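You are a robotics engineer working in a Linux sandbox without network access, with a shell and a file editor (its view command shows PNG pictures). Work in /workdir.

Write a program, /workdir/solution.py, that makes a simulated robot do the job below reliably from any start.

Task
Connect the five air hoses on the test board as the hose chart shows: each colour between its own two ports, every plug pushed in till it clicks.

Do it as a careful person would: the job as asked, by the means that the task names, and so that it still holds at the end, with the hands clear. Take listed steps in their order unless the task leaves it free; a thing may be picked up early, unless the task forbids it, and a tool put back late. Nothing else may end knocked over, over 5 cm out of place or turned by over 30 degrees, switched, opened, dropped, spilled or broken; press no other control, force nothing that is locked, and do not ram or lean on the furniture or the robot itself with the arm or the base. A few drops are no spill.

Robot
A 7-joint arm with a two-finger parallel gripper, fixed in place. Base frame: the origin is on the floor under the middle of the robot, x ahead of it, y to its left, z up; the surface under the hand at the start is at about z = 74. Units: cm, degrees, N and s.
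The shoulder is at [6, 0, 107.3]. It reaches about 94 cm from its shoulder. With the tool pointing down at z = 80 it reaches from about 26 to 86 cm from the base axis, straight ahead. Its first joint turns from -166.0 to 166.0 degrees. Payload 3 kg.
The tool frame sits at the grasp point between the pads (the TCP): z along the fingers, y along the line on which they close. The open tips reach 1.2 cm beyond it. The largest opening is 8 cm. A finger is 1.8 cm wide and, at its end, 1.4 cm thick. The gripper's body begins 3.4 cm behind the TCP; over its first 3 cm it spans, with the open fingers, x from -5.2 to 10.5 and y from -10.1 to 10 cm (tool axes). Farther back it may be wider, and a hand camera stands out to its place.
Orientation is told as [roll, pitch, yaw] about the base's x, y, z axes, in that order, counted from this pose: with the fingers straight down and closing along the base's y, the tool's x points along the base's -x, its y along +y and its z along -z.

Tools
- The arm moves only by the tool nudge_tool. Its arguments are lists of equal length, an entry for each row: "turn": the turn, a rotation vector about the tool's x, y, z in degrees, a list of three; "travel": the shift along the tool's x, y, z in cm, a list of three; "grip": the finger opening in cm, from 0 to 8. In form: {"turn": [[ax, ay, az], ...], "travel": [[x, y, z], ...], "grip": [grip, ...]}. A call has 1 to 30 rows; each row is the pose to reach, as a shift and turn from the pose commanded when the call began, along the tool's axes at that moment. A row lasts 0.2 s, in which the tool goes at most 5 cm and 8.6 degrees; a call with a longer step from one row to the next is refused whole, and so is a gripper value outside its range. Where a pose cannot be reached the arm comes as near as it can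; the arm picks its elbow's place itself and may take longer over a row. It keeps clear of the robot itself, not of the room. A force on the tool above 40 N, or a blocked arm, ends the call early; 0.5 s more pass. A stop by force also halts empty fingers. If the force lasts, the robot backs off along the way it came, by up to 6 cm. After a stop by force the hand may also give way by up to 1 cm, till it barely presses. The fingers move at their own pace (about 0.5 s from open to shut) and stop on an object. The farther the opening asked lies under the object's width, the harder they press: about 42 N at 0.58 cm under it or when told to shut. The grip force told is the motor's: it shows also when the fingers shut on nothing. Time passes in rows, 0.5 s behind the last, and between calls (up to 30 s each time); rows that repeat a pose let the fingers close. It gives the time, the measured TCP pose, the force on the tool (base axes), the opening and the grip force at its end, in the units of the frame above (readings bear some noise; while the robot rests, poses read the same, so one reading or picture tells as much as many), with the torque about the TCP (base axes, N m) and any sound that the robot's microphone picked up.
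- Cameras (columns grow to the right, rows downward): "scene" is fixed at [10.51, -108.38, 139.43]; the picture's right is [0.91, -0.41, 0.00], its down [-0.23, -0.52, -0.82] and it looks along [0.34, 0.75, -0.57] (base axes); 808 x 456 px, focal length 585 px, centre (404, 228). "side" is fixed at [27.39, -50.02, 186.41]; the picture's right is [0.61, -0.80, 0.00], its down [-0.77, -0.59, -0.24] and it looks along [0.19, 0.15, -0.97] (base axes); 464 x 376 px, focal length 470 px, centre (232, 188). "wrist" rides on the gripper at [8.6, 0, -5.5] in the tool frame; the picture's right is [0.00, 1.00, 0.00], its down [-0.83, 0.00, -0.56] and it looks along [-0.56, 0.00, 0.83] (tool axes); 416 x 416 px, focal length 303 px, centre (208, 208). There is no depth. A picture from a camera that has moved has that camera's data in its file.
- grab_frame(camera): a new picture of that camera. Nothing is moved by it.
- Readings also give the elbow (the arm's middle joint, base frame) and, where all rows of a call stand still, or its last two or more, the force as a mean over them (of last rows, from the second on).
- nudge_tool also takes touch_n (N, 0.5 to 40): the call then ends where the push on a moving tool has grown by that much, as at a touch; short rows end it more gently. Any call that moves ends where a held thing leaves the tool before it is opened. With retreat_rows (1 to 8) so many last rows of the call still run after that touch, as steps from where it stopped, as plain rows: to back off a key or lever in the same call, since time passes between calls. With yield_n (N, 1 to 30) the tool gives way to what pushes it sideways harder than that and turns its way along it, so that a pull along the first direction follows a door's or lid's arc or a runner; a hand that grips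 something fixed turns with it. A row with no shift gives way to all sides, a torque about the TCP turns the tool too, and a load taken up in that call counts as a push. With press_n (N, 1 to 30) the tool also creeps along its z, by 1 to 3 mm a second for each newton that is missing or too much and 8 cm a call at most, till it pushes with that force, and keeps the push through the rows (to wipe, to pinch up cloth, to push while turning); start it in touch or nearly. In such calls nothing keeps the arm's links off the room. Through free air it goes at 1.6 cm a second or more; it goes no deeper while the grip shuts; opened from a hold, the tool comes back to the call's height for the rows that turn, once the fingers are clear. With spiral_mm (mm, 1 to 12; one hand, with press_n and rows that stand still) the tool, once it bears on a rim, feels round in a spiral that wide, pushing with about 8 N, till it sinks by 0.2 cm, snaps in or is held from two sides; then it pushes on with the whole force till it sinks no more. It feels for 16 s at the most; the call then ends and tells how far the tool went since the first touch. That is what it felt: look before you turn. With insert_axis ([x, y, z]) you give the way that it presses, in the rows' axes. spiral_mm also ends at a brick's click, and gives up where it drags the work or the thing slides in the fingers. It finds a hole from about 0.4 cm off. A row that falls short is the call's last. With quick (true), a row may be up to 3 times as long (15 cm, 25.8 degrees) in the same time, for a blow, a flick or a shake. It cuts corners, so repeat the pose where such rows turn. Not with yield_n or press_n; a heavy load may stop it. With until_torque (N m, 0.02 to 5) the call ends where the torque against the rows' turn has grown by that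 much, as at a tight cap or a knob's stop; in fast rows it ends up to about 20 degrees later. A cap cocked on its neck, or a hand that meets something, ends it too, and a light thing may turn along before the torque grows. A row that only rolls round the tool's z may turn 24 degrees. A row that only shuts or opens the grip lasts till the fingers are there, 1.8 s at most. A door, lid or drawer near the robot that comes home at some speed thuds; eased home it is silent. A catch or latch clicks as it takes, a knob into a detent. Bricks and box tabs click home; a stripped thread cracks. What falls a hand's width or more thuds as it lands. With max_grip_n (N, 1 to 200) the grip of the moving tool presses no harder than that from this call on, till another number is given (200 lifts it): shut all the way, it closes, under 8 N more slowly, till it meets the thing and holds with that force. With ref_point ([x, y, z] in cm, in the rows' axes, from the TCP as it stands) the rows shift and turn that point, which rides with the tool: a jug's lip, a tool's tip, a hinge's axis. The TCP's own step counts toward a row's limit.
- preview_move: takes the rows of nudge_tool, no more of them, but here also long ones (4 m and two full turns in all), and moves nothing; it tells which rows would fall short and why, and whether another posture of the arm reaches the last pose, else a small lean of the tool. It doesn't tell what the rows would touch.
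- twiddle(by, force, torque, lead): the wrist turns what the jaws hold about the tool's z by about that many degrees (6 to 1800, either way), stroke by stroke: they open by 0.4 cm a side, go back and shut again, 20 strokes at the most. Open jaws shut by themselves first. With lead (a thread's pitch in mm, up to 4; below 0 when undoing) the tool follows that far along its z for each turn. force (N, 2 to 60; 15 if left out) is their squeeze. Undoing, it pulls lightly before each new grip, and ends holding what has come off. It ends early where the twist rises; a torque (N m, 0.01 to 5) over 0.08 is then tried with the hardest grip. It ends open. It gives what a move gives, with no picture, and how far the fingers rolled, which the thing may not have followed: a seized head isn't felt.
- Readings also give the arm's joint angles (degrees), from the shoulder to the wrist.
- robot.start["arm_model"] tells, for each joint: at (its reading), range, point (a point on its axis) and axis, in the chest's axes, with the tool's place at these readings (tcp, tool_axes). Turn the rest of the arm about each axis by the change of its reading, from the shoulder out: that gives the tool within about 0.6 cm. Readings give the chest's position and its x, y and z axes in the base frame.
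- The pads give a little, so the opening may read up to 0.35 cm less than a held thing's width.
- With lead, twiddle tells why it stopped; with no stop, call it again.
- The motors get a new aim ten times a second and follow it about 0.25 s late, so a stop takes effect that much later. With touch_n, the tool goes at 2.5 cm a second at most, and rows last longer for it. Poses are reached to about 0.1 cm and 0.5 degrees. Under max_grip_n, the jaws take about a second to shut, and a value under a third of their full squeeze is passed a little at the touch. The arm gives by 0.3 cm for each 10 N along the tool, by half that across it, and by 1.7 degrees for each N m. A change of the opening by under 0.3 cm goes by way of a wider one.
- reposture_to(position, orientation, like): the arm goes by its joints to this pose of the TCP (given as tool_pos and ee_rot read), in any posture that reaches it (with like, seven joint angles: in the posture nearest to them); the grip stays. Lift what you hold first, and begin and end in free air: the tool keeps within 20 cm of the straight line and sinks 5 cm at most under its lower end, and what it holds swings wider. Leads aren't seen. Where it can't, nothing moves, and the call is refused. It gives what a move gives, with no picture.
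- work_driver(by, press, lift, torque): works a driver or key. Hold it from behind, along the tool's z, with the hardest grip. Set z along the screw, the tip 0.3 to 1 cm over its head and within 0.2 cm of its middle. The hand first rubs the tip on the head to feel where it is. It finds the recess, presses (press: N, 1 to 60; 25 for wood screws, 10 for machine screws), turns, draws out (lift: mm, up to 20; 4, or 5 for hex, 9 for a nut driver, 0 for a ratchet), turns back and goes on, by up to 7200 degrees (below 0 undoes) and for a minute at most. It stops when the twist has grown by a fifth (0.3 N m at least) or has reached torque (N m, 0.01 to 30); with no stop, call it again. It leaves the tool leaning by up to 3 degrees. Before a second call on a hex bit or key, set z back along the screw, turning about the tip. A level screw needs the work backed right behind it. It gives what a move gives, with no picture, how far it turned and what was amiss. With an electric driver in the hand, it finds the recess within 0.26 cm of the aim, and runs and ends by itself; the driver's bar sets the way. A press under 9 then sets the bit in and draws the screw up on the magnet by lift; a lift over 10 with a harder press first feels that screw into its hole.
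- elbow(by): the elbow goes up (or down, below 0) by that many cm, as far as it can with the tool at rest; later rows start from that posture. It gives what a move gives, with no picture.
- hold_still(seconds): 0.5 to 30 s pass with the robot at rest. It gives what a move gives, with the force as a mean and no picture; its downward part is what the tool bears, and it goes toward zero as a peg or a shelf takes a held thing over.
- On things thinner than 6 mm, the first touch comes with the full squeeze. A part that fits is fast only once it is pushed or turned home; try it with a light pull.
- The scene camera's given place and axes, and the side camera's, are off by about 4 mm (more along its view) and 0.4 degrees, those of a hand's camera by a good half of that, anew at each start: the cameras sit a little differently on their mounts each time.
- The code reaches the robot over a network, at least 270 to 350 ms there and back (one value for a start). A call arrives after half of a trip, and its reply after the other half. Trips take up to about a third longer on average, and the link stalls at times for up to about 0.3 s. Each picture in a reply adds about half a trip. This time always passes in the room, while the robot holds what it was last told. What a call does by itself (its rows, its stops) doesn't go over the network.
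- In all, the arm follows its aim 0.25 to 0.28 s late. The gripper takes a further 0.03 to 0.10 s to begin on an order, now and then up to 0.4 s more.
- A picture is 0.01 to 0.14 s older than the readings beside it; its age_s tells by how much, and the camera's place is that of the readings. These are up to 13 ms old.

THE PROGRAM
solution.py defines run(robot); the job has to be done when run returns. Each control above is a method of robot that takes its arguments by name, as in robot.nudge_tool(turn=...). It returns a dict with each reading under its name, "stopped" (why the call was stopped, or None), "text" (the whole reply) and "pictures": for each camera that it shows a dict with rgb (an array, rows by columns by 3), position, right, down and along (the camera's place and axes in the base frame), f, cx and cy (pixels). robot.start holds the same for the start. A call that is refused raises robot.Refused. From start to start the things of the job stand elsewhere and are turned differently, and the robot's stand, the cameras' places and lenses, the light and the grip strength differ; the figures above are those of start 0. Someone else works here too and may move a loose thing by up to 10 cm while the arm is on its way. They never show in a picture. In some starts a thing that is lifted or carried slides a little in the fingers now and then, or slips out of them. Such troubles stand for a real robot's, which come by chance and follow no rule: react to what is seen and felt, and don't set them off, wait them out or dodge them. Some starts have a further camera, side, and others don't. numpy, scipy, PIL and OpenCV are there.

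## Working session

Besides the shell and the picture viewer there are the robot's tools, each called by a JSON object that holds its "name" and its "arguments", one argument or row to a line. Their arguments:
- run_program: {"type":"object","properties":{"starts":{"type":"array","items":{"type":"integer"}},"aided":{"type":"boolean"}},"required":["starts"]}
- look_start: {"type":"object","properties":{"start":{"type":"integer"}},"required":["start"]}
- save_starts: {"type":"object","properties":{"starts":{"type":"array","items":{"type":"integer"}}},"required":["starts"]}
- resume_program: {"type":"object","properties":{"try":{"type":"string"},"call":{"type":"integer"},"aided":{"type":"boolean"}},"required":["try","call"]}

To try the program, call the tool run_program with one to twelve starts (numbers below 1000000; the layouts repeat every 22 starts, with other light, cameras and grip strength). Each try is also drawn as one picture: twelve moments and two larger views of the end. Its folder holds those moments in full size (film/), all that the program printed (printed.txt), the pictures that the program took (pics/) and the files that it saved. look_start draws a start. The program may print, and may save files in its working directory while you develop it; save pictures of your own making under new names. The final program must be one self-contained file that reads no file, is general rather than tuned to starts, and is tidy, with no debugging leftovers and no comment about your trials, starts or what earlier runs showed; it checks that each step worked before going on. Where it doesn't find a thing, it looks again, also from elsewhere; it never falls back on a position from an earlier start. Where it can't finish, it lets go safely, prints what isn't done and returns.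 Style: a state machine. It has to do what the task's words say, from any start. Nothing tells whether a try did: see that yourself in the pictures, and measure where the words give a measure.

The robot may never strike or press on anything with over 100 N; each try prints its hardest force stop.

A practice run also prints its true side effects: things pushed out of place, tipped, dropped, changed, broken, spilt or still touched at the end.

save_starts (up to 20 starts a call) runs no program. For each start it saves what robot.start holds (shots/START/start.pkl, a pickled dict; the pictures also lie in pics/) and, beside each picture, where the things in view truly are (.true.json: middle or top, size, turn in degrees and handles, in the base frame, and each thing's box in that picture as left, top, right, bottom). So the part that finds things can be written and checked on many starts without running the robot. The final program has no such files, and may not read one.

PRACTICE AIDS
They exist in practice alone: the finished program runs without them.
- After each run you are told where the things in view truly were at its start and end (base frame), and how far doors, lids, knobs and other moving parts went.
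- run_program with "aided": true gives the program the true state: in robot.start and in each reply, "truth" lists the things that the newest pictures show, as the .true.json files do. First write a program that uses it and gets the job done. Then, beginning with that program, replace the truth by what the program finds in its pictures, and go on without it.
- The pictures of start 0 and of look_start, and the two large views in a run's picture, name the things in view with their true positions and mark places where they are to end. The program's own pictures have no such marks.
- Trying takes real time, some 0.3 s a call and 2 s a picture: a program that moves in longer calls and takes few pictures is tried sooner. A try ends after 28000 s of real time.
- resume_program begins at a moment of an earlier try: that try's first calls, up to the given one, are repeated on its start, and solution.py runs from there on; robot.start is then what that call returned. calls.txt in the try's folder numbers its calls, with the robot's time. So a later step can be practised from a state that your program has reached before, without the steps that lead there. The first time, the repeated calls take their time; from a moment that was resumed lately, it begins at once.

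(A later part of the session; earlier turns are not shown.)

```bash
cd /workdir/dev; cat p6_plan.py
```

```text
# ----------------------------------------------------------------- planning

TRAVEL_HEIGHT = 36.0
CARRY_HEIGHT = 43.0  # a hose hangs clear of the board from here
HOVER = TIP + 0.5  # a held plug's middle over its port, before the push
TRAIL_LENGTH = 26.5  # from a port to where the loose end of its hose comes to rest
MAST = np.array([-16.0, 16.0])  # in the base frame: the pole on the robot's stand
WIDE, NARROW = 3.2, 2.3  # openings around a plug
ENOUGH_ROOM, AMPLE_ROOM = 4.0, 14.0  # degrees that each joint keeps from its ends
GRIPS_TO_PUSH = [grip_pose(46, 0.75), grip_pose(42), grip_pose(38, 0.75), grip_pose(46),
                 grip_pose(50), grip_pose(55)]
GRIPS_TO_SHIFT = [grip_pose(45), grip_pose(60), grip_pose(75, 0.9), grip_pose(90, 0.75, 0.0),
                  grip_pose(105, 0.9, 0.0), grip_pose(90, 0.75, 0.0, 180)]
GRIPS_ON_HOSE = [grip_pose(90, 1.1, 0.0, skew + turn)
                 for skew in (0, -28, 28, -52, 52) for turn in (0, 180)]


def sweep(keys, grip):
    """The tool's way while a held plug goes through keys of x, y, z, yaw, pitch and roll."""
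    keys = np.array(keys, float)
    path = [plug_pose(keys[0, :3], *keys[0, 3:]) @ grip]
    for start, end in zip(keys, keys[1:]):
        change = end - start
        count = int(max(np.linalg.norm(change[:3]) / 1.5, np.linalg.norm(change[3:]) / 4)) + 1
        for key in start + np.outer(np.arange(1, count + 1) / count, change):
            path.append(plug_pose(key[:3], *key[3:]) @ grip)
    return path


@dataclass
class Grasp:
    """A way to hold a plug."""
    plug: Plug
    roll: float
    grip: Pose
    opening: float
    sink: float = 0.0  # how far the hand may press a raised plug down before the fingers shut
    pinches: bool = False  # whether the fingers would catch another hose too
    cost: float = 0.0

    @property
    def key(self):
        return [*self.plug.place, self.plug.yaw, self.plug.pitch, self.roll]

    @property
    def frame(self):
        return plug_pose(self.plug.place, *self.key[3:])

    @property
    def pose(self):
        return (self.frame @ self.grip).shifted(-self.sink * UP)

    @property
    def hover(self):
        """Where the hand takes its last look: straight back from the plug, or straight up."""
        back = self.frame.axes[:, 2] if self.plug.pitch < 45 else -self.pose.axes[:, 2]
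        return self.pose.shifted(5.5 * back)


@dataclass
class Approach:
    """The way down to a grasp, as legs that each end in a look, and the posture at its top."""
    grasp: Grasp
    legs: list
    joints: np.ndarray
    cost: float


class ArmPlanner:
    """Finds postures in which the arm can follow the hand, and ways between postures."""

    def __init__(self, arm, room):
        self.arm, self.room, self.kinematics = arm, room, arm.kinematics

    @property
    def shoulder(self):
        return self.arm.board.inverse().apply(self.kinematics.shoulder)

    def arm_room(self, joints):
        """For rows of postures, the arm's clearance, scaled like a joint's room."""
        bulges = self.kinematics.bulges(joints)
        from_base = np.linalg.norm((bulges[:, 4:] - self.kinematics.shoulder)[..., :2], axis=-1)
        from_mast = np.minimum(bulges[:, :2, 0].mean(1) - MAST[0] - 7,
                               np.linalg.norm(bulges[:, 2:, :2] - MAST, axis=-1).min(1) - 12)
        from_room = self.room.arm_clearance(self.arm.board.inverse().apply(bulges))
        return ENOUGH_ROOM + 3 * np.minimum.reduce([from_room, from_base.min(1) - 17, from_mast])

    def postures(self, pose):
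        """Rows of postures that reach a pose with room to spare."""
        joints = self.kinematics.postures(self.arm.board @ pose)
        if not len(joints) or np.linalg.norm((pose.place - self.shoulder)[:2]) < 24:
            return joints[:0]
        return joints[np.minimum(self.kinematics.margin(joints), self.arm_room(joints)) > ENOUGH_ROOM]

    def follow_up(self, path, joints):
        """For rows of starting postures: the least room along a path, and where each ends."""
        history, room = self.kinematics.track(joints, [self.arm.board @ pose for pose in path])
        clear = self.arm_room(history.reshape(-1, 7)).reshape(len(path), -1).min(0)
        return np.minimum(room, clear), history[-1]

    def effort(self, joints):
        """How awkward rows of postures are, and how far from the present one."""
        return (0.04 * abs(joints[:, 2]) + 0.03 * abs(joints[:, 4])
                + 0.012 * abs(joints - self.arm.joints).sum(1))

    def postures_for(self, path):
        """Postures at a path's start from which the arm can follow it, best first."""
        joints = self.postures(path[-1])
        if not len(joints):
            return []
        room, starts = self.follow_up(path[::-1], joints)
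        order = np.argsort(self.effort(starts) - np.minimum(room, 22))
        return [starts[k] for k in order if room[k] > ENOUGH_ROOM]

    def room_from_here(self, path):
        return self.follow_up(line(self.arm.aim, path[0]) + path, self.arm.joints[None])[0][0]

    def tool_poses(self, joints):
        places, axes, _, _ = self.kinematics.chain(joints)
        to_board = self.arm.board.inverse()
        return [to_board @ Pose(*pose) for pose in zip(places, axes)]

    def swing_is_free(self, joints, lowest):
        """Whether the hand stays over everything, fingers downward, through rows of postures."""
        path = self.tool_poses(joints)
        places, heights = np.array([pose.place for pose in path]), self.room.travel_heights
        rooms = np.array([self.arm_room(joints) - ENOUGH_ROOM + 2,
                          np.linalg.norm((places - self.shoulder)[:, :2], axis=1) - 24])
        return (places[:, 2].min() > lowest and max(pose.axes[2, 2] for pose in path) < 0.1
                and (rooms.min(1) >= np.minimum(rooms[:, 0], 0)).all()
                and self.room.clearance(path, 8.0, heights)
                >= min(self.room.clearance(path[:1], 8.0, heights), 0))

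    def short_swings(self, start, end):
        """Postures that cut a swing into parts in which the tool goes fairly straight."""
        places = self.kinematics.chain(np.linspace(start, end, 15))[0]
        bow = np.linalg.norm(places - np.linspace(places[0], places[-1], 15), axis=1).max()
        if bow < 18 and places[:, 2].min() > min(places[0, 2], places[-1, 2]) - 4:
            return [end]
        middle = (start + end) / 2
        return self.short_swings(start, middle) + self.short_swings(middle, end)

    def routes(self, goal, lowest):
        """Free ways from the present posture to another, as lists of postures."""
        start = self.arm.joints
        detours = np.random.default_rng(0).normal(size=(250, 7)) * [20, 20, 20, 25, 20, 25, 5]
        detours = np.vstack([np.zeros(7), detours[np.argsort(np.linalg.norm(detours, axis=1))]])
        for detour in detours:
            via = (start + goal) / 2 + detour
            joints = np.vstack([np.linspace(start, via, 14), np.linspace(via, goal, 14)])
            if self.kinematics.margin(via) > 2 and self.swing_is_free(joints, lowest):
                yield (self.short_swings(start, via) + self.short_swings(via, goal)
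                       if detour.any() else self.short_swings(start, goal))


class Planner(ArmPlanner):
    """Works out ways for the hand that touch nothing and that the arm can follow."""

    def __init__(self, arm, room):
        super().__init__(arm, room)
        self.loose = []  # the loose plugs as last seen

    def grasps(self, plug, grips):
        """The ways to grasp a plug in which the hand touches nothing else, best first."""
        plugs, hoses = self.room.clutter(plug, self.loose)
        heights = np.maximum(self.room.heights, plugs)
        raised = 0.0 if plug.lead else min(plug.place[2] - resting_height(plug), 0.8)
        found = []
        for roll in (0,) if plug.lying_hose else (0, -12, 12, -25, 25, -45, 45):
            for rank, grip in enumerate(grips):
                skewed = abs(grip.axes[1, 1]) < 0.8
                options = []
                for opening, sink in product((WIDE + 1.5, WIDE + 0.7) if skewed else (WIDE, NARROW),
                                             (raised, 0.0) if raised > 0.25 else (0.0,)):
                    grasp = Grasp(plug, roll, grip, opening, sink)
                    if (self.room.clearance([grasp.pose], opening, heights) < 0.08 or
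                            self.room.clearance(line(grasp.pose, grasp.hover), opening, heights) < 0):
                        continue
                    tips = np.vstack([grasp.pose.apply(finger_points(gap))
                                      for gap in (1.5, 2.5, opening + 0.3)])
                    grasp.pinches = (tips[:, 2] < self.room.at(hoses, tips)).any()
                    grasp.cost = (10 * rank / len(grips) + abs(roll) / 4 + 3 * len(options)
                                  + 20 * grasp.pinches + (6 + plug.lead / 3) * (plug.lead > 0))
                    options.append(grasp)
                found += sorted(options, key=lambda grasp: grasp.cost)[:1]
        return sorted(found, key=lambda grasp: grasp.cost)

    def tops_over(self, pose):
        """Poses in the free space over a low one, from which to come down to it."""
        away = (pose.place - self.shoulder)[:2]
        handy = self.shoulder[:2] + unit(away) * np.clip(np.linalg.norm(away), 50, 62)
        upright = Rotation.from_rotvec(0.6 * np.cross(pose.axes[:, 2], -UP)).as_matrix() @ pose.axes
        for place, axes in ((pose.place, pose.axes), (handy, upright), (handy, pose.axes)):
            for height in (26.0, TRAVEL_HEIGHT, TRAVEL_HEIGHT + 6):
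                top = Pose(at_height(place, max(height, pose.place[2])), axes)
                if self.room.clearance([top], 8.0, self.room.travel_heights) > 1.5:
                    yield top
                    break

    def ways_down(self, grasp):
        """Ways from free space to a view of a plug from the side, and on to the hover over it."""
        hover, count = grasp.hover, 0
        outward = hover.axes[:, 1] * np.sign(hover.axes[:, 1] @ at_height(hover.place, 0))
        for side, back, rise in ((6, 5, 3), (-6, 5, 3), (6, 3, 9), (-6, 3, 9), (5, 0, 9),
                                 (-5, 0, 9), (3, 3, 5), (-3, 3, 5), (0, 0, 6)):
            aside = hover.shifted(side * outward + rise * UP - back * heading(grasp.plug.yaw))
            last = line(aside, hover)
            if count < 8 and self.room.clearance(last, 8.0) > 1.0:
                for top in self.tops_over(aside):
                    first = line(top, aside)
                    if self.room.clearance(first[::2], 8.0) > 1.0:
                        count += 1
                        yield first, last

    def ways_up(self, grasp):
        """Ways to lift a free hose by a grasped plug until it hangs."""
        place, (yaw, pitch, roll) = grasp.plug.place, grasp.key[3:]
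        inward = unit(at_height([8.0, 0.0] - place[:2], 0))
        back, upright = -heading(yaw), 95 - np.degrees(np.arccos(grasp.grip.axes[0, 2]))
        for drift, steepness in ((back, 1.0), (inward, 1.0), (back, 0.4), (0 * back, 0.6),
                                 (inward, 0.2)):
            keys = [grasp.key, [*(place + UP * 4), yaw, pitch, roll]]
            for far, height, dip in ((3, 13, 15), (10, 27, 40), (15, CARRY_HEIGHT, 55)):
                keys.append([*at_height(place + far * drift, max(height, place[2] + 4)), yaw,
                             max(min(dip * steepness, upright), pitch), roll])
            path = sweep(keys, grasp.grip)
            if self.room.clearance(path[3:], 1.3) > 0.5:
                yield path

    def leans_at(self, step, grip, leans=()):
        """The leans with which the hand has room to push a plug home and to let go of it."""
        top = PORTS[step.port]
        heights = np.where(self.room.around(top, PORT_RADIUS + 0.2), 0, self.room.heights)
        for lean in leans or dict.fromkeys(step.leans + tuple(range(-100, 101, 25))):
            path = sweep([[*(top + UP * rise), lean, 90, 0] for rise in (HOVER, SEATED_HEIGHT)], grip)
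            shaken = [path[-1].shifted(0.3 * heading(angle)) for angle in range(0, 360, 90)]
            if self.room.clearance(path + shaken, NARROW + 0.3, heights) > 0:
                yield lean

    def grip_at_port(self, step, aimed, seat, lean):
        """The grip by which to set a plug on its port, as upright as hand and arm have room for."""
        for share in (1.0, 0.6, 0.3, 0.0):
            grip = replace(seat, tail=seat.tip + share * (seat.tail - seat.tip)).grip(aimed)
            seated = plug_pose(PORTS[step.port] + UP * SEATED_HEIGHT, lean, 90) @ grip
            if list(self.leans_at(step, grip, [lean])) and self.room_from_here([seated]) > 1:
                break
        return grip

    def way_round(self, step, grasp, end, high=False):
        """The way from a grasp to a key for a hose that is plugged in, round that port; or None.

        A high way leads nearly over the port, so that the hose cannot wrap round another one.
        """
        anchor, start, end = PORTS[step.partner], np.array(grasp.key), np.array(end)
        end[3] = start[3] + wrap(end[3] - start[3])
        offsets = start[:2] - anchor[:2], end[:2] - anchor[:2]
        (first, last), (far, near) = map(bearing, offsets), map(np.linalg.norm, offsets)
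        scale = 1 - grasp.plug.lead / HOSE_LENGTH
        lifted = start + [*(6 * UP - heading(first) * np.clip(far - 22 * scale, 0, 4)), 0, 3, 0]
        before = end + [*(5 * UP - heading(last) * np.clip(near - 22, 0, 4)), 0, 0, 0]
        arcs = [((0.25, 18 * scale, max(summit - 4, lifted[2] - 2)), (0.55, swing * scale, summit),
                 (0.8, (swing * scale + near) / 2, summit - 1))
                for swing, summit in ((10, 19), (7, 20), (14, 17), (18, 15))]
        if high:
            arcs = [[(share, radius * scale, 10 + rise * scale)
                     for share, radius, rise in ((0.1, 14, 10), (0.5, 4, 17), (0.9, 14, 10))]]
        for arc in arcs:
            keys = [start, lifted]
            for share, radius, height in arc:
                key = start + share * (end - start)
                key[:3] = at_height(anchor + min(radius, max(far, near))
                                    * heading(first + share * (last - first)), height)
                key[4] = start[4] + share ** 0.6 * (end[4] - start[4])
                keys.append(key)
            path = sweep(keys + [before, end], grasp.grip)
            if self.room.clearance(path[4:-3], 1.3) > 0.3:
                return path
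        return None

    def ways_across(self, step, grasp):
        """Ways to bring the loose end of a hose, whose other end is plugged in, over its port."""
        top = PORTS[step.port]
        for lean in self.leans_at(step, grasp.grip):
            before = [*(top + 2.5 * heading(lean) + UP * (HOVER + 1.5)), lean, 90, 0]
            path = self.way_round(step, grasp, before)
            if path:
                over = [*(top + UP * (HOVER + 1.0)), lean, 90, 0]
                yield path + sweep([before, over, [*(top + UP * HOVER), lean, 90, 0]], grasp.grip)

    def approach(self, grasps, ways_on):
        """The best approach to one of some grasps, of those after which the arm can go on."""
        best = None
        for grasp in grasps:
            if best and best.cost < grasp.cost - AMPLE_ROOM + 8:
                break
            joints = self.postures(grasp.pose)
            merit = np.full(len(joints), -np.inf)
            for rank, way in zip(range(6 if len(joints) else 0), ways_on(grasp)):
                room = np.minimum(self.follow_up(way, joints)[0], AMPLE_ROOM)
                merit = np.maximum(merit, np.where(room > ENOUGH_ROOM, room - rank, -np.inf))
                if merit.max() >= AMPLE_ROOM - rank - 1:
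                    break
            joints, merit = joints[np.isfinite(merit)], merit[np.isfinite(merit)]
            for rank, legs in enumerate(self.ways_down(grasp) if len(joints) else ()):
                way = line(grasp.pose, grasp.hover) + legs[1][::-1] + legs[0][::-1]
                room, tops = self.follow_up(way, joints)
                costs = grasp.cost + rank / 2 + self.effort(tops) / 2 - np.minimum(merit, room)
                k = np.where(room > ENOUGH_ROOM, costs, np.inf).argmin()
                if room[k] > ENOUGH_ROOM and (best is None or costs[k] < best.cost):
                    best = Approach(grasp, legs, tops[k], costs[k])
                if room[k] >= merit.max() - 2:
                    break
        return best

    def grasps_for(self, step, plug):
        """The grasps of a plug with which it can be pushed into a step's port."""
        grips = [grip for grip in GRIPS_TO_PUSH
                 if next(self.leans_at(step, grip), None) in step.leans]
        return self.grasps(plug, grips or GRIPS_TO_PUSH[:3])

    def tethered(self, step):
        return step.partner in self.room.standing

    def ways_on(self, step, grasp):
        return self.ways_across(step, grasp) if self.tethered(step) else self.ways_up(grasp)

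    def fetch(self, step, plug):
        """The best approach to a plug that is to go into a step's port, or None."""
        return self.approach(self.grasps_for(step, plug)[:8],
                             lambda grasp: self.ways_on(step, grasp))

    def can_go_on(self, step, rest):
        """Whether a hose's second plug can be fetched from where it is to come to rest."""
        second = next(other for other in STEPS if other.port == step.partner)
        standing = self.room.standing
        self.room.set_standing(standing + [step.port])
        approach = self.fetch(second, rest)
        self.room.set_standing(standing)
        return approach is not None

    def crowd(self, rest):
        """How much lies around a place where a plug is to come to rest."""
        plugs, hoses = self.room.clutter(rest, self.loose)
        heights = np.maximum(plugs, 0.25 * (hoses > 0))
        crowd = sum(heights[self.room.around(rest.place, radius)].max() for radius in (2, 3.5, 5))
        for other in self.loose:
            if other.colour != rest.colour and other.colour in self.room.hanging:
                one, two = (plug.place - np.outer(range(0, 12, 2), heading(plug.yaw))
                            for plug in (rest, other))
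                crowd += 4 * ramp(np.linalg.norm(one[:, None] - two, axis=-1).min(), 8, 1)
        return crowd

    def lays(self, step, grip, trail):
        """Ways down to a port on which the hanging end of the hose lands toward a bearing."""
        top = PORTS[step.port]
        for lean in self.leans_at(step, grip):
            roll = wrap(trail + 180 - lean)
            for far, pitch in ((22, 60), (18, 60), (18, 72), (14, 72)):
                touch = top + (far + 8) * heading(trail)
                if abs(roll) > 95 or self.room.tall[self.room.around(touch, 3)].any():
                    continue
                keys = [[*at_height(top + away * heading(trail), height), trail + 180, dip, roll]
                        for away, height, dip in (
                            (far, CARRY_HEIGHT, pitch), (far, 28, pitch), (9, 17, 80),
                            (0, top[2] + HOVER + 3, 90), (0, top[2] + HOVER, 90))]
                path = sweep(keys, grip)
                if self.room.clearance(path[:-3], 1.3) > 0.3:
                    place = top + TRAIL_LENGTH * heading(trail - 0.27 * roll)
                    yield path, Plug(step.colour, at_height(place, 0.9), trail + 0.25 * roll, 12)

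    def way_to_lay(self, step, grip):
        """The way down to a port after which the hose's loose end can best be picked up.

        Returns the way and the loose plug as it should come to rest, or None.
        """
        options = []
        for rank, trail in enumerate(step.trails or (-100, -65, 50, 25)):
            for path, rest in self.lays(step, grip, trail):
                if self.postures_for(path):
                    options.append((rank + 3 * self.crowd(rest), path, rest))
                    break
        options.sort(key=lambda option: option[0])
        for _, path, rest in options:
            if self.can_go_on(step, rest):
                return path, rest
        return options[0][1:] if options else None

    def rests(self, step):
        """Places on the table from which a plug can be fetched for a step, best first."""
        if self.tethered(step):
            anchor = PORTS[step.partner]
            yaws = ((50, 35, 65, 20, 80, 0, -20) if anchor[1] > 3
                    else (-95, -80, -110, -65, -50, -30, -10))
            options = [(anchor + 25.5 * heading(yaw), yaw) for yaw in yaws]
        else:
            options = [((x, 40), yaw)
                       for x, yaw in ((12, 100), (15, 95), (9, 105), (18, 90), (21, 85))]
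        rests = [Plug(step.colour, at_height(place, LYING_HEIGHT), yaw, 0)
                 for place, yaw in options]
        costs = {}
        for rank, rest in enumerate(rests):
            if self.fetch(step, rest):  # a plug seldom comes to lie just as it was meant to
                risk = sum(not self.fetch(step, replace(rest, yaw=rest.yaw + turn))
                           for turn in (-20, 20))
                costs[rank] = rank + 3 * self.crowd(rest) + 6 * risk
        return [rests[rank] for rank in sorted(costs, key=costs.get)] or rests

    def heights_around(self, step, place):
        """The heights of all things, with the loose plugs but the one at a place."""
        plugs, _ = self.room.clutter(Plug(step.colour, place, 0, 0), self.loose)
        return np.maximum(self.room.heights, plugs)

    def ways_aside(self, step, grasp, rests):
        """Ways to bring the loose end of a hose that is plugged in to one of the rests."""
        heights, lead = self.heights_around(step, grasp.plug.place), grasp.plug.lead
        now = bearing(grasp.plug.place - PORTS[step.partner])
        far = [rest for rest in rests[:2] if abs(wrap(now - rest.yaw)) > 50]
        for rest, high in [(rest, True) for rest in far] + [(rest, False) for rest in rests]:
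            place = rest.place + (0.5 + 0.35 * lead) * UP - 0.85 * lead * heading(rest.yaw)
            path = self.way_round(step, grasp, [*place, rest.yaw, 5 + min(lead, 10), 0], high)
            if path and self.room.clearance(path[-1:], WIDE, heights) > 0:
                yield path

    def ways_to_lie(self, step, grasp, rests):
        """Ways to put a hanging hose down, so that one of its plugs comes to one of the rests."""
        heights, lead = self.heights_around(step, grasp.plug.place), grasp.plug.lead
        for rest, (turn, near) in product(rests, ((0, lead), (180, HOSE_LENGTH + 2 * FERRULE - lead))):
            if near <= 22:
                keys = [[*at_height(rest.place + along * heading(rest.yaw), height),
                         rest.yaw + turn, 0, 0]
                        for along, height in ((-24, CARRY_HEIGHT), (-24, 26 - near / 3),
                                              (1 - 0.6 * near, 7), (-near, 1.2))]
                path = sweep(keys, grasp.grip)
                if self.room.clearance(path, WIDE, heights) > 0.3:
                    yield path

    def way_to_table(self):
        """The shortest way on which the hand, turned as it is, gets down to the bare table."""
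        here = self.arm.aim
        spots = sorted(product((14, 18, 22), range(-32, 37, 8)),
                       key=lambda spot: np.linalg.norm(here.place[:2] - spot))
        for spot in spots:
            over = Pose(at_height(spot, here.place[2] + 3), here.axes)
            low = over.shifted(UP * (0.5 - self.room.clearance([over], WIDE)))
            path = line(here, over, low)
            if (low.place[2] < 4 and self.room.clearance(path[2:], WIDE) > 0
                    and self.room_from_here(path) > 1):
                return path
        return None

    def ways_off(self, step, grasp, rests):
        """Ways on from a grasp that only serves to move the hose to a better place."""
        if self.tethered(step):
            return self.ways_aside(step, grasp, rests)
        ways = self.ways_to_lie(step, grasp, rests)
        return self.ways_up(grasp) if any(map(self.postures_for, ways)) else ()

    def grasps_to_shift(self, plug):
        if plug.lead and not plug.lying_hose:
            return self.grasps(plug, [grip_pose(np.clip(steep - plug.pitch, 40, 140), 0.2, 0.0, turn)
                                      for steep in (100, 75, 125) for turn in (0, 180)])
        return self.grasps(plug, GRIPS_ON_HOSE if plug.lead else GRIPS_TO_SHIFT)

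    def way_up(self, height):
        """From where the hand is up to a height, as straight as the arm can follow."""
        here = self.arm.aim
        lifted = here.shifted(UP * np.clip(height - here.place[2], 0, 8))
        ways = [line(here, lifted, Pose(at_height(top.place, max(height, here.place[2])), top.axes))
                for top in self.tops_over(lifted)] or [line(here, lifted)]
        return max(ways, key=lambda way: min(self.room_from_here(way), ENOUGH_ROOM))

    def ways_out(self, pose):
        """Ways from between the ports back along the fingers, then up into free space."""
        for back, rise in ((11, 3), (8, 5), (6, 3), (4, 1), (0, 3)):
            clear = pose.shifted(-back * pose.axes[:, 2] + rise * UP)
            for top in self.tops_over(clear):
                path = line(pose, clear, top)
                if self.room.clearance(path[3:], NARROW + 0.3) > 0.3:
                    yield path

    def way_out(self):
        """The way into free space that the arm can best follow as it stands."""
        here, options = self.arm.aim, []
        if here.place[2] > 24 and self.room.clearance([here], 8.0, self.room.travel_heights) > 1:
            return [here, here]
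        for path in self.ways_out(here):
            room = self.room_from_here(path)
            if room > ENOUGH_ROOM:
                return path
            options.append((room, -len(options), path))
        return max(options)[2] if options else line(here, here.shifted(UP * 25))

    def way_to_press(self, step):
        """The way down to a plug that stands loosely in its port, or None."""
        standing, middle = self.room.standing, PORTS[step.port] + UP * LOOSE_HEIGHT
        self.room.set_standing([port for port in standing if port != step.port])
        ways = (path[::-1] for grip in GRIPS_TO_PUSH for lean in self.leans_at(step, grip)
                for path in islice(self.ways_out(plug_pose(middle, lean, 90) @ grip), 4))
        way = next(filter(self.postures_for, ways), None)
        self.room.set_standing(standing)
        return way
```

```bash
cd /workdir/dev; sed -n 1,300p p7_job.py
```

```text
# -------------------------------------------------------- the state machine

ALL_SPOTS = ((6, -30), (24, -28), (20, 4), (27, 34), (9, 36))
FAR_SPOTS = ((-6, 40), (-6, 12), (-6, -18), (-4, -44), (16, -46), (36, -36), (34, 42))
BOARD_EYES = ((0, -34, 40), (20, -18, 42), (20, 22, 42), (2, 38, 40))
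SETTLING = 18.0  # seconds till a hanging hose has stopped swinging
TUG = 7.0  # N: a hose that pulls this hard is caught on something


def log(*words, **more):
    pass


class Job:
    """Each state is a method that acts, checks the result and returns the next state."""

    MAX_SETBACKS = 7  # for one port
    MAX_SHIFTS = 4

    def __init__(self, robot):
        self.arm = Arm(robot)
        self.room = Room()
        self.planner = Planner(self.arm, self.room)
        self.white = None  # the plate's colour, once the board is found
        self.step = None
        self.setbacks = Counter()  # by step
        self.shifts = Counter()  # by step
        self.misses = []  # where grasps have failed
        self.bystanders = {}  # by port, the plugs that lay about before a hose was plugged in there
        self.pops = 0  # of those heard, how many have been looked into
        self.unlatched = []  # the steps whose plugs stand loosely in their ports
        self.in_the_way = None  # the step of a hose that has to be moved off another's plug
        self.approach = None
        self.rests = []  # not empty while a hose is only being moved to a better place
        self.onward = []  # the way on from the grasp
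        self.held = None  # the grasp, while the fingers hold something
        self.lifted = False  # whether the held hose hangs free
        self.seat = Seat()

    def run(self):
        state = self.find_board
        while state is not None:
            log("==", state.__name__, self.arm.reply["time"], self.step and self.step.port)
            try:
                state = state()
            except Setback as setback:
                print("%s: %s" % (self.step.port if self.step else "board", setback))
                log("SETBACK", setback, scene=True)
                self.setbacks[self.step] += 1
                state = self.put_aside if self.holding and state != self.put_aside else self.withdraw

    # ---- moving and looking

    @property
    def seated(self):
        return self.room.standing

    @property
    def holding(self):
        return self.held is not None and (0.08 if self.held.plug.lead else 0.25) < self.arm.width < 2

    def go(self, path, speed, **options):
        """Moves along a path; what the fingers hold has to stay in them."""
        self.arm.go(path, speed, **options)
        if self.held and not self.holding:
            raise Setback("the hose left the fingers")

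    def set_down(self, path):
        """Follows a way down to the table, feeling at its end, and notes where the plug lies."""
        self.go(path[:-2], 2.2, rest=1, touch_n=TUG)
        self.arm.follow(path[-2:], 0.5, rest=1, touch_n=4)
        frame, lead = self.arm.aim @ self.held.grip.inverse(), self.held.plug.lead
        ends = [(lead, 0), (lead - HOSE_LENGTH - 2 * FERRULE, 180)]
        for along, turn in ends[:1 if self.planner.tethered(self.step) else 2]:
            place = at_height(frame.apply([along, 0, 0]), LYING_HEIGHT)
            yaw = wrap(bearing(frame.axes[:, 0]) + turn)
            self.planner.loose.append(Plug(self.step.colour, place, yaw, 0, match=0.8))

    def swing_to(self, postures):
        """Takes the arm through free space to the first of some postures that it can get to."""
        arm, planner = self.arm, self.planner
        for goal in postures[:6]:
            for _ in range(2):
                ends = planner.tool_poses(np.array([arm.joints, goal]))
                lowest = min(end.place[2] for end in ends) - 4
                route = next(planner.routes(goal, lowest), None)
                if route is None:
                    break
                log("  swing", arm.joints.round(), np.round(route), arm.reply["time"])
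                if all(map(arm.reposture, route)):
                    return True
        return False

    def travel(self, path, postures=None):
        """Brings the hand through free space to a path's start, ready to follow the path."""
        arm, planner, way = self.arm, self.planner, line(self.arm.aim, path[0])
        if (postures is None and planner.room_from_here(path) > 2 * ENOUGH_ROOM
                and self.room.clearance(way[::2], 8.0, self.room.travel_heights) > 0):
            if arm.follow(way, 3.0 if self.held else 4.2):
                return True
            if arm.reply["stopped"]:
                raise Setback("the arm stopped short: %s" % arm.reply["stopped"])
        return self.swing_to(postures or planner.postures_for(path))

    def look_at(self, target, eye, turn=-105):
        """A picture of a target, with the hand turned so that the arm can hold it."""
        outward = bearing(np.subtract(target, self.planner.shoulder))
        for more in (0, -30, 30, -60, 60, -100, 100):
            pose = looking_pose(eye, target, outward + turn + more)
            if (self.room.clearance([pose], 8.0, self.room.travel_heights) > 0
                    and self.planner.postures_for([pose]) and self.travel([pose])):
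                self.arm.rows([pose], 8.0)
                return [self.arm.look()]
        return []

    def look_down(self, spots, target=None):
        """Pictures from over spots, as far as the arm reaches, of those spots or of one target."""
        shoulder, views = self.planner.shoulder, []
        for spot in spots:
            away = spot - shoulder[:2]
            eye = shoulder[:2] + unit(away) * np.clip(np.linalg.norm(away), 36, 64)
            views += self.look_at((*spot, 0) if target is None else target, (*eye, 47))
        return views

    def sight(self, view=None):
        return Sighting(view or self.arm.look(), self.white, self.arm.width)

    def survey(self, spots):
        """Looks at some spots, beginning with the nearer end of their row."""
        first, last = (np.linalg.norm(self.arm.aim.place[:2] - spots[k]) for k in (0, -1))
        self.take_in(self.look_down(spots if first < last else spots[::-1]))

    def take_in(self, views):
        """Brings the maps and the list of loose plugs up to date."""
        sightings = [Sighting(view, self.white, 8.0) for view in views]
        if not sightings:
            raise Setback("found no place to look from")
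        self.room.take_in(sightings)
        for sighting in sightings:
            self.room.blank_out(sighting)
        self.room.note_hoses(sightings)
        found = [settled(plug) for colour in HOSE_COLOURS
                 for plug in find_plugs(sightings, colour, lambda place: place[2] < 9)]
        found = [next((old for old in self.planner.loose if old.exact and old.is_at(plug)), plug)
                 for plug in found]
        log("  loose", ["%s %s %d %d %.2f" % (p.colour[0], p.place.round(1), p.yaw, p.pitch, p.match) for p in found])
        self.planner.loose = found + [
            plug for plug in self.planner.loose if not stencil_weights(plug, sightings)
            and all(np.linalg.norm(plug.place - other.place) > 1.5 for other in found)]

    def locate(self, rough, sightings):
        """A plug or a piece of hose as close sightings show it; only the last counts if it moved."""
        self.room.note_hoses(sightings[-1:])
        if rough.lead:
            found = [self.room.hose_near(rough) if rough.lying_hose else rough]
        else:
            found = [nearest_plug(rough, sightings, 0.85) if len(sightings) > 1 else None,
                     nearest_plug(rough, sightings[-1:], 0.75)]
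        if not any(found):
            raise Setback("the %s is no longer there" % rough)
        plug = replace(found[0], exact=True) if found[0] else found[1]
        self.planner.loose = [plug if other is rough else other for other in self.planner.loose]
        return plug

    def measure_grip(self):
        """Looks where the plug sits between the fingers."""
        if not 0.9 < self.arm.width < 1.7:
            raise Setback("the fingers do not hold the plug's body")
        view = replace(self.arm.look(), camera=self.held.grip @ CAMERA_IN_TOOL @ self.arm.mount)
        along, tail = plug_in_fingers(view, colour_maps(view, self.white)[self.step.colour])
        log("  held", along and round(along, 2), tail and round(tail, 2), self.arm.width, truth=("held", self.arm.pose @ self.held.grip.inverse(), self.step.colour))
        if along is None or along < -0.5:
            raise Setback("the plug sits badly in the fingers")
        self.seat.along = along
        if self.arm.width < 1.3 and self.seat.tip == 0:  # it has rolled onto its flats, and outward
            self.seat.tip = -0.12
        if tail is not None:
            self.seat.tail = (self.seat.tail + np.clip(0.8 * tail, -0.9, 0.5)) / 2

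    # ---- choosing

    def todo(self):
        """The steps that are still to be done, without those of hoses that have been given up."""
        given_up = {step.colour for step in STEPS if self.setbacks[step] >= self.MAX_SETBACKS}
        return [step for step in STEPS
                if step.port not in self.seated and step.colour not in given_up]

    def hangs_from_partner(self, plug):
        """Whether a loose plug can be the other end of the hose that stands in the partner port."""
        anchor = PORTS[self.step.partner]
        return not any(map(plug.is_at, self.bystanders.get(self.step.partner, ()))) and all(
            np.linalg.norm(piece.place - anchor) < HOSE_LENGTH + 3 - piece.lead
            for piece in [plug] + self.room.trace(plug) if piece.lead < 12)

    def candidates(self):
        """The loose plugs that would do for the present step."""
        step = self.step
        plugs = [plug for plug in self.planner.loose
                 if plug.colour == step.colour and plug.match > 0.75]
        if self.planner.tethered(step):
            def strain(plug):
                away = (plug.place - PORTS[step.partner])[:2]
                return (abs(np.linalg.norm(away) - TRAIL_LENGTH) / 8 + 5 * (1 - plug.match)
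                        + abs(wrap(plug.yaw - bearing(away))) / 45 + len(self.room.trace(plug)) / 6)

            return sorted(filter(self.hangs_from_partner, plugs), key=strain)[:1]
        if len(plugs) > 2 and self.setbacks[step] < 2:
            # Of two like hoses, first take the one that lies where loose ends will land.
            sides = [plug.place[1] - 17 * plug.axis[1] for plug in plugs]
            return [plug for plug, side in zip(plugs, sides) if side > max(sides) - 15]
        return plugs

    def searches(self):
        """Rows of spots at which to look for the plug: where it should be, then everywhere."""
        plugs = self.candidates()
        if plugs:
            ends = [max(plugs, key=lambda plug: side * plug.place[1]).place[:2] for side in (1, -1)]
            yield [ends[0] + [-5, 0], (ends[0] + ends[1]) / 2 + [5, 0], ends[1] + [-5, 0]][
                :2 if len(plugs) == 1 else 3]
        yield ALL_SPOTS
        yield FAR_SPOTS

    def misses_at(self, plug):
        return sum(np.linalg.norm(plug.place - miss) < 2 for miss in self.misses)

    def plan_to_fetch(self, plugs):
        """The best approach to one of some plugs that lets the hand push it into its port."""
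        plans = [self.planner.fetch(self.step, plug) for plug in plugs if self.misses_at(plug) < 2]
        return min(filter(None, plans), default=None,
                   key=lambda plan: plan.cost + 8 * self.misses_at(plan.grasp.plug))

    def plan_to_shift(self, plugs, rests):
        """The best approach to a plug or its hose from which it can be laid in a better place."""
        planner = self.planner
        pieces = plugs + [piece for plug in plugs if not planner.tethered(self.step)
                          for piece in self.room.trace(plug)[:12 if len(plugs) > 1 else None]]
        grasps = [grasp for piece in pieces if self.misses_at(piece) < 3
                  for grasp in planner.grasps_to_shift(piece)[:6]]
        for grasp in grasps:
            grasp.cost += 8 * self.misses_at(grasp.plug)
        grasps.sort(key=lambda grasp: grasp.cost)
        return planner.approach(grasps, lambda grasp: planner.ways_off(self.step, grasp, rests))

    def hose_across(self, grasp):
        """The step of another hose that a grasp would catch too and that can be moved, or None."""
        if grasp.pinches and self.planner.tethered(self.step) and self.step is self.todo()[0]:
            near = self.room.around(grasp.plug.place, 3.0)
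            for step in self.todo():
                if (step.colour != self.step.colour and (self.room.hoses[step.colour] & near).any()
                        and self.shifts[step] < self.MAX_SHIFTS):
                    return step
        return None

    def choose_grasp(self, plug):
        """A grasp of a plug under the hand, and a way on, that the arm can follow as it stands."""
        planner, options = self.planner, []
        grasps = planner.grasps_to_shift(plug) if self.rests else planner.grasps_for(self.step, plug)
        for grasp in grasps[:10]:
            if self.arm.aim.distance_to(grasp.hover)[1] > 40 or any(
                    cost < grasp.cost - 9 for cost, _, _ in options):
                continue
            ways = (planner.ways_off(self.step, grasp, self.rests) if self.rests
                    else planner.ways_on(self.step, grasp))
            for rank, way in zip(range(8), ways):
                room = planner.room_from_here(line(grasp.hover, grasp.pose) + way)
                if room > ENOUGH_ROOM / 2:
                    options.append((grasp.cost + rank - min(room, 10), grasp, way))
                if room > 10:
                    break
        if not options:
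            raise Setback("cannot get at the %s" % plug)
        return min(options, key=lambda option: option[0])[1:]

    # ---- states

    def find_board(self):
        """Finds the board roughly in the fixed camera, then exactly with the hand's."""
        arm = self.arm
        arm.set_board(Pose(np.zeros(3), np.eye(3)))
        arm.set_board(sight_board(arm.look("scene"))[0])
        self.room.tall = self.room.within(26, 64, -68, 68)
        self.room.set_standing([])
        arm.follow(self.planner.way_out())
        views = (self.look_at((0, 0, 5), (-2, -2, 37), -165)
                 + self.look_at((0, 8, 5), (-1, 10, 24), -115)
                 + self.look_at((0, -6, 5), (6, -12, 24), -70))
        close, views = len(views), views + self.look_down(ALL_SPOTS)
        board, mount, agreeing = calibrate(views) if views else (None, None, 0)
        log("  calibration", len(views), agreeing, board.place.round(2), mount.place.round(2))
        if agreeing < 15:
            raise Setback("did not find the board's ports")
        arm.set_board(arm.board @ board)
        arm.mount = mount
        views = [replace(view, camera=board.inverse() @ view.camera @ mount) for view in views]
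        self.white = plate_white(views)
        self.take_in(views[close:])
        return self.next_step

    def next_step(self):
        """Picks the next plug to be pushed in, or goes on to check the board."""
```

```bash
cd /workdir/dev; sed -n 300,560p p7_job.py
```

```text
        """Picks the next plug to be pushed in, or goes on to check the board."""
        if self.white is None:
            return self.find_board if self.setbacks[None] < 3 else self.finish
        if self.todo() and self.arm.pops == self.pops:
            self.step, self.in_the_way = self.in_the_way or self.todo()[0], None
            return self.find_plug
        self.step, self.pops = None, self.arm.pops
        return self.check_board if self.setbacks[None] < self.MAX_SETBACKS else self.finish

    def find_plug(self):
        """Looks for the plug to be taken next and plans how to get at it."""
        due = self.step is self.todo()[0]  # otherwise its hose is only in the way
        for spots in self.searches():
            self.survey(spots)
            plugs = self.candidates()
            self.approach, self.rests = self.plan_to_fetch(plugs if due else []), []
            if plugs and self.shifts[self.step] < self.MAX_SHIFTS and (
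                    not self.approach or self.approach.grasp.pinches):
                rests = self.planner.rests(self.step)
                shift = self.plan_to_shift(plugs, rests)
                if shift and not (self.approach and shift.grasp.pinches):
                    self.approach, self.rests = shift, rests
            log("  plan", [str(plug) for plug in plugs], self.approach and (str(self.approach.grasp.plug), round(self.approach.cost, 1), self.approach.grasp.cost), [str(rest) for rest in self.rests[:1]])
            if self.approach:
                return self.inspect
            if not due:
                self.shifts[self.step] = self.MAX_SHIFTS
                return self.next_step
        return self.find_hose

    def find_hose(self):
        """Plans to move a plug that the hand cannot get at by taking its hose in the air."""
        step, planner = self.step, self.planner
        if planner.tethered(step) and self.shifts[step] < self.MAX_SHIFTS + 2:
            port = PORTS[step.partner]
            outward = bearing(port - planner.shoulder) + 25 * self.setbacks[step]
            views = self.look_down([(port + 15 * heading(outward + turn))[:2]
                                    for turn in (-135, -45, 45, 135)], port)
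            if len(views) > 1:
                self.rests = planner.rests(step)
                pieces = follow_hose(step, [Sighting(view, self.white, 8.0) for view in views])
                log("  arch", [(p.lead, p.place.round(1).tolist(), round(p.yaw), round(p.pitch)) for p in pieces])
                self.approach = self.plan_to_shift(pieces, self.rests)
                if self.approach:
                    return self.inspect
        self.setbacks[step] += 1
        raise Setback("found no %s plug that the hand can get at" % step.colour)

    def inspect(self):
        """Comes down over the plug and measures it from close by, from two sides."""
        approach, plug, sightings = self.approach, self.approach.grasp.plug, []
        self.misses.append(plug.place)
        if not self.travel(approach.legs[0], [approach.joints]):
            raise Setback("found no way for the arm")
        for leg in approach.legs:
            self.go(leg, 3.5, opening=5.0, rest=2)
            sightings.append(self.sight())
        for _ in range(3):
            plug = self.locate(plug, sightings)
            log("  close", plug.place.round(2), round(plug.yaw, 1), round(plug.pitch, 1), round(plug.match, 2), plug.lead, plug.exact, truth=("plug", plug_pose(plug.place, plug.yaw, plug.pitch), plug.colour))
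            approach.grasp, self.onward = self.choose_grasp(plug)
            if plug.exact or self.arm.aim.distance_to(approach.grasp.hover)[0] < 1.0:
                break
            self.go([approach.grasp.hover], 2.0, rest=3)
            sightings = [self.sight()]
        log("  grasp", approach.grasp.cost, approach.grasp.sink, approach.grasp.roll, np.degrees(np.arccos(approach.grasp.grip.axes[0, 2])).round(), approach.grasp.grip.place, approach.grasp.grip.axes[:, 1].round(1), approach.grasp.opening)
        self.in_the_way = self.hose_across(approach.grasp)
        if self.in_the_way:
            log("  in the way", self.in_the_way.colour)
            self.misses.pop()
            return self.withdraw
        return self.take

    def take(self):
        """Closes the fingers on the plug, or on the hose."""
        arm, grasp = self.arm, self.approach.grasp
        near = grasp.pose.shifted((grasp.hover.place - grasp.pose.place) * 0.4)
        goal = grasp.pose.shifted(-0.12 * UP * grasp.plug.lying_hose)
        self.go(line(arm.aim, grasp.hover, near), 2.0, opening=grasp.opening, rest=2)
        arm.follow([goal], 0.45, rest=1, touch_n=6)
        log("  down", round(arm.pose.distance_to(goal)[0], 2), arm.force.round(1))
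        if arm.pose.distance_to(goal)[0] > 0.3:
            raise Setback("the fingers met something on their way to the %s" % grasp.plug)
        if arm.force[2] > 1.2:  # the fingertips must not scrape the table
            arm.rows([arm.pose.shifted(0.08 * UP)] * 2)
        arm.set_opening(0.0)
        self.held = replace(grasp, sink=0.0, grip=grasp.frame.inverse()
                            @ grasp.pose.shifted(UP * grasp.sink / 2))
        self.seat = Seat(0.0, 0.0, -0.25) if grasp.plug.pitch > 8 else Seat(0.0, 0.1, 0.05)
        log("  width", arm.width, arm.reply["grip_force"])
        self.lifted = False
        if not self.holding:
            self.held = None
            raise Setback("the fingers missed the %s" % grasp.plug)
        if not self.rests:
            self.measure_grip()
        return self.carry

    def carry(self):
        """Lifts the plug and brings it over its port, or on toward a better place."""
        step, planner = self.step, self.planner
        if self.rests and planner.tethered(step):
            self.set_down(self.onward)
        else:
            self.go(self.onward[:-1], 2.5, rest=2, touch_n=TUG)
        self.lifted = not planner.tethered(step)
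        self.misses.pop()
        planner.loose = [plug for plug in planner.loose if plug is not self.held.plug]
        if self.rests:
            self.shifts[step] += 1
            return self.withdraw if planner.tethered(step) else self.put_aside
        if not planner.tethered(step):
            lay = planner.way_to_lay(step, self.seat.grip(self.held.grip))
            if lay is None or not self.travel(lay[0]):
                raise Setback("found no way to the port")
            path, rest = lay
            log("  lay", rest, rest.yaw)
            self.arm.wait(SETTLING)
            self.go(path[:-1], 2.2, rest=2)
            self.bystanders[step.port] = planner.loose
            planner.loose = planner.loose + [replace(rest, match=1.0)]
        return self.push

    def put_aside(self):
        """Lays the held hose down: where it can be fetched if it hangs free, else where it lay."""
        step, planner, here = self.step, self.planner, self.arm.aim
        if not self.lifted:
            gone = np.argmin([here.distance_to(pose)[0] for pose in self.onward[:-1]])
            if gone > 1:
                self.set_down(self.onward[gone::-1])
            return self.withdraw
        ways = planner.ways_to_lie(step, self.held, self.rests or planner.rests(step))
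        self.go(planner.way_up(CARRY_HEIGHT), 2.5, touch_n=TUG)
        path = next(filter(planner.postures_for, ways), None)
        if not (path and self.travel(path)):
            path = planner.way_to_table()
        if path is None:
            raise Setback("found no place to put the hose down")
        self.arm.wait(SETTLING)
        self.set_down(path)
        return self.withdraw

    def push(self):
        """Pushes the plug in till it clicks; each miss tells something about its seat."""
        arm, seat, top = self.arm, self.seat, PORTS[self.step.port]
        lean = bearing((arm.aim @ self.held.grip.inverse()).axes[:, 2])
        tips, tilts, tilt = cycle((0.45, -0.9, 0.45)), cycle((-0.5, 0.5, 0.0)), 0.0
        for _ in range(7):
            self.measure_grip()
            grip = self.planner.grip_at_port(
                self.step, self.held.grip, replace(seat, tail=seat.tail + tilt), lean)
            self.go([plug_pose(top + UP * HOVER, lean, 90) @ grip], 1.0, rest=2)
            down = (-UP @ arm.aim.axes).tolist()
            arm.rows([arm.aim] * 3, press_n=16, spiral_mm=4, insert_axis=down)
            at = (arm.pose @ grip.inverse()).place - top
            aside, across = at @ heading(lean), at @ heading(lean + 90)
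            log("  pushed", at.round(2), "aside %.2f tip %.2f tail %.2f" % (aside, seat.tip, seat.tail + tilt), arm.heard("snap"), arm.force.round(1), arm.reply["time"])
            if arm.heard("snap"):
                return self.let_go
            if at[2] > TIP - 0.25:  # the tip stayed on the rim
                seat.tip += next(tips)
            elif at[2] < SEATED_HEIGHT + 0.08 or np.hypot(aside, 2.6 * across) > 0.62:  # it slid off
                seat.tip += 0.45 * np.sign(aside)
            else:  # it found the hole, but the plug is tilted
                arm.rows([arm.aim] * 8, press_n=21, insert_axis=down)
                log("  again", ((arm.pose @ grip.inverse()).place - top).round(2), arm.heard("snap"), arm.force.round(1), arm.reply["time"])
                if arm.heard("snap"):
                    return self.let_go
                seat.tip -= aside
                tilt = next(tilts) if abs(aside) < 0.2 else 0.0
            self.go([arm.aim.shifted(UP * (HOVER + 1.2 - at[2]))], 1.0, rest=2)
            if abs(seat.tip) > 1.5:
                break
        raise Setback("the plug did not go in")

    def let_go(self):
        """Opens the fingers, draws back and looks whether the plug stands in its port."""
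        arm, step = self.arm, self.step
        arm.set_opening(NARROW + 0.3)
        self.held = None
        self.room.set_standing({*self.seated, step.port})
        path = self.planner.way_out()
        arm.follow(path[:5], 2.0, rest=1)
        arm.set_opening(5.0)
        plug = standing_plug(step, [self.sight()])
        log("  stands", (plug.place - PORTS[step.port]).round(2), round(plug.match, 2), truth=("plug", plug_pose(plug.place, 0, 90), plug.colour))
        if not arm.follow(path[4:] or path, 3.0, touch_n=TUG):
            self.withdraw()
        log("  out", scene=True)
        return self.next_step if plug.match > 0.6 else self.check_board

    def withdraw(self):
        """Lets go and brings the hand up into free space."""
        arm = self.arm
        if self.held is None or arm.width > 0.08:  # fingers that lost a hose must not catch it
            arm.set_opening(np.clip(arm.opening, WIDE, 5.0))
        self.held = None
        for _ in range(4):
            clear = arm.follow(self.planner.way_out(), 2.5, touch_n=TUG)
            if self.room.clearance([arm.aim], 8.0) > 0:
                arm.set_opening(8.0)
            if clear:
                break
        log("  out", scene=True)
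        return self.next_step

    def check_board(self):
        """Looks whether every plug that was pushed in still stands in its port, all the way in."""
        sightings = [self.sight(view) for eye in BOARD_EYES
                     for view in self.look_at((0, 0.2 * eye[1], 6), eye, -60)]
        if not sightings:
            raise Setback("found no place to look from")
        self.unlatched = []
        for step in [step for step in STEPS if step.port in self.seated]:
            match = max(standing_plug(step, [sighting]).match for sighting in sightings)
            height = standing_plug(step, sightings).place[2] - PORTS[step.port][2]
            log("  check", step.port, round(height, 2), round(match, 2))
            if match < 0.7:
                print("%s: the plug is not in its port" % step.port)
                self.setbacks[step] += 1
                self.room.set_standing([port for port in self.seated if port != step.port])
            elif height > (SEATED_HEIGHT + LOOSE_HEIGHT) / 2:
                print("%s: the plug is not latched" % step.port)
                self.unlatched.append(step)
        for step in self.unlatched:
            if self.setbacks[step] < self.MAX_SETBACKS:
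                self.step = step
                self.setbacks[step] += 2
                return self.press_home
        return self.next_step if self.todo() else self.finish

    def press_home(self):
        """Takes hold of a plug that stands loosely in its port and pushes it in again."""
        arm, path = self.arm, self.planner.way_to_press(self.step)
        if path is None or not self.travel(path):
            raise Setback("found no way to the port")
        self.go(path[:-4], 2.5, opening=5.0, rest=1, touch_n=TUG)
        self.go(path[-4:], 1.0, opening=NARROW + 0.3, rest=1, touch_n=TUG)
        arm.set_opening(0.0)
        if not 0.9 < arm.width < 1.7:
            raise Setback("the fingers do not hold the plug's body")
        arm.rows([arm.aim] * 10, press_n=18, insert_axis=(-UP @ arm.aim.axes).tolist())
        log("  pressed", arm.heard("snap"), arm.width, arm.pose.place - path[-1].place)
        return self.let_go

    def finish(self):
        """Tells how far the job got."""
        missing = [step.port for step in STEPS
                   if step.port not in self.seated or step in self.unlatched]
        print("Not done: no latched plug in " + ", ".join(missing) if missing
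              else "All five hoses are connected.")
        return None


def run(robot):
    Job(robot).run()
```

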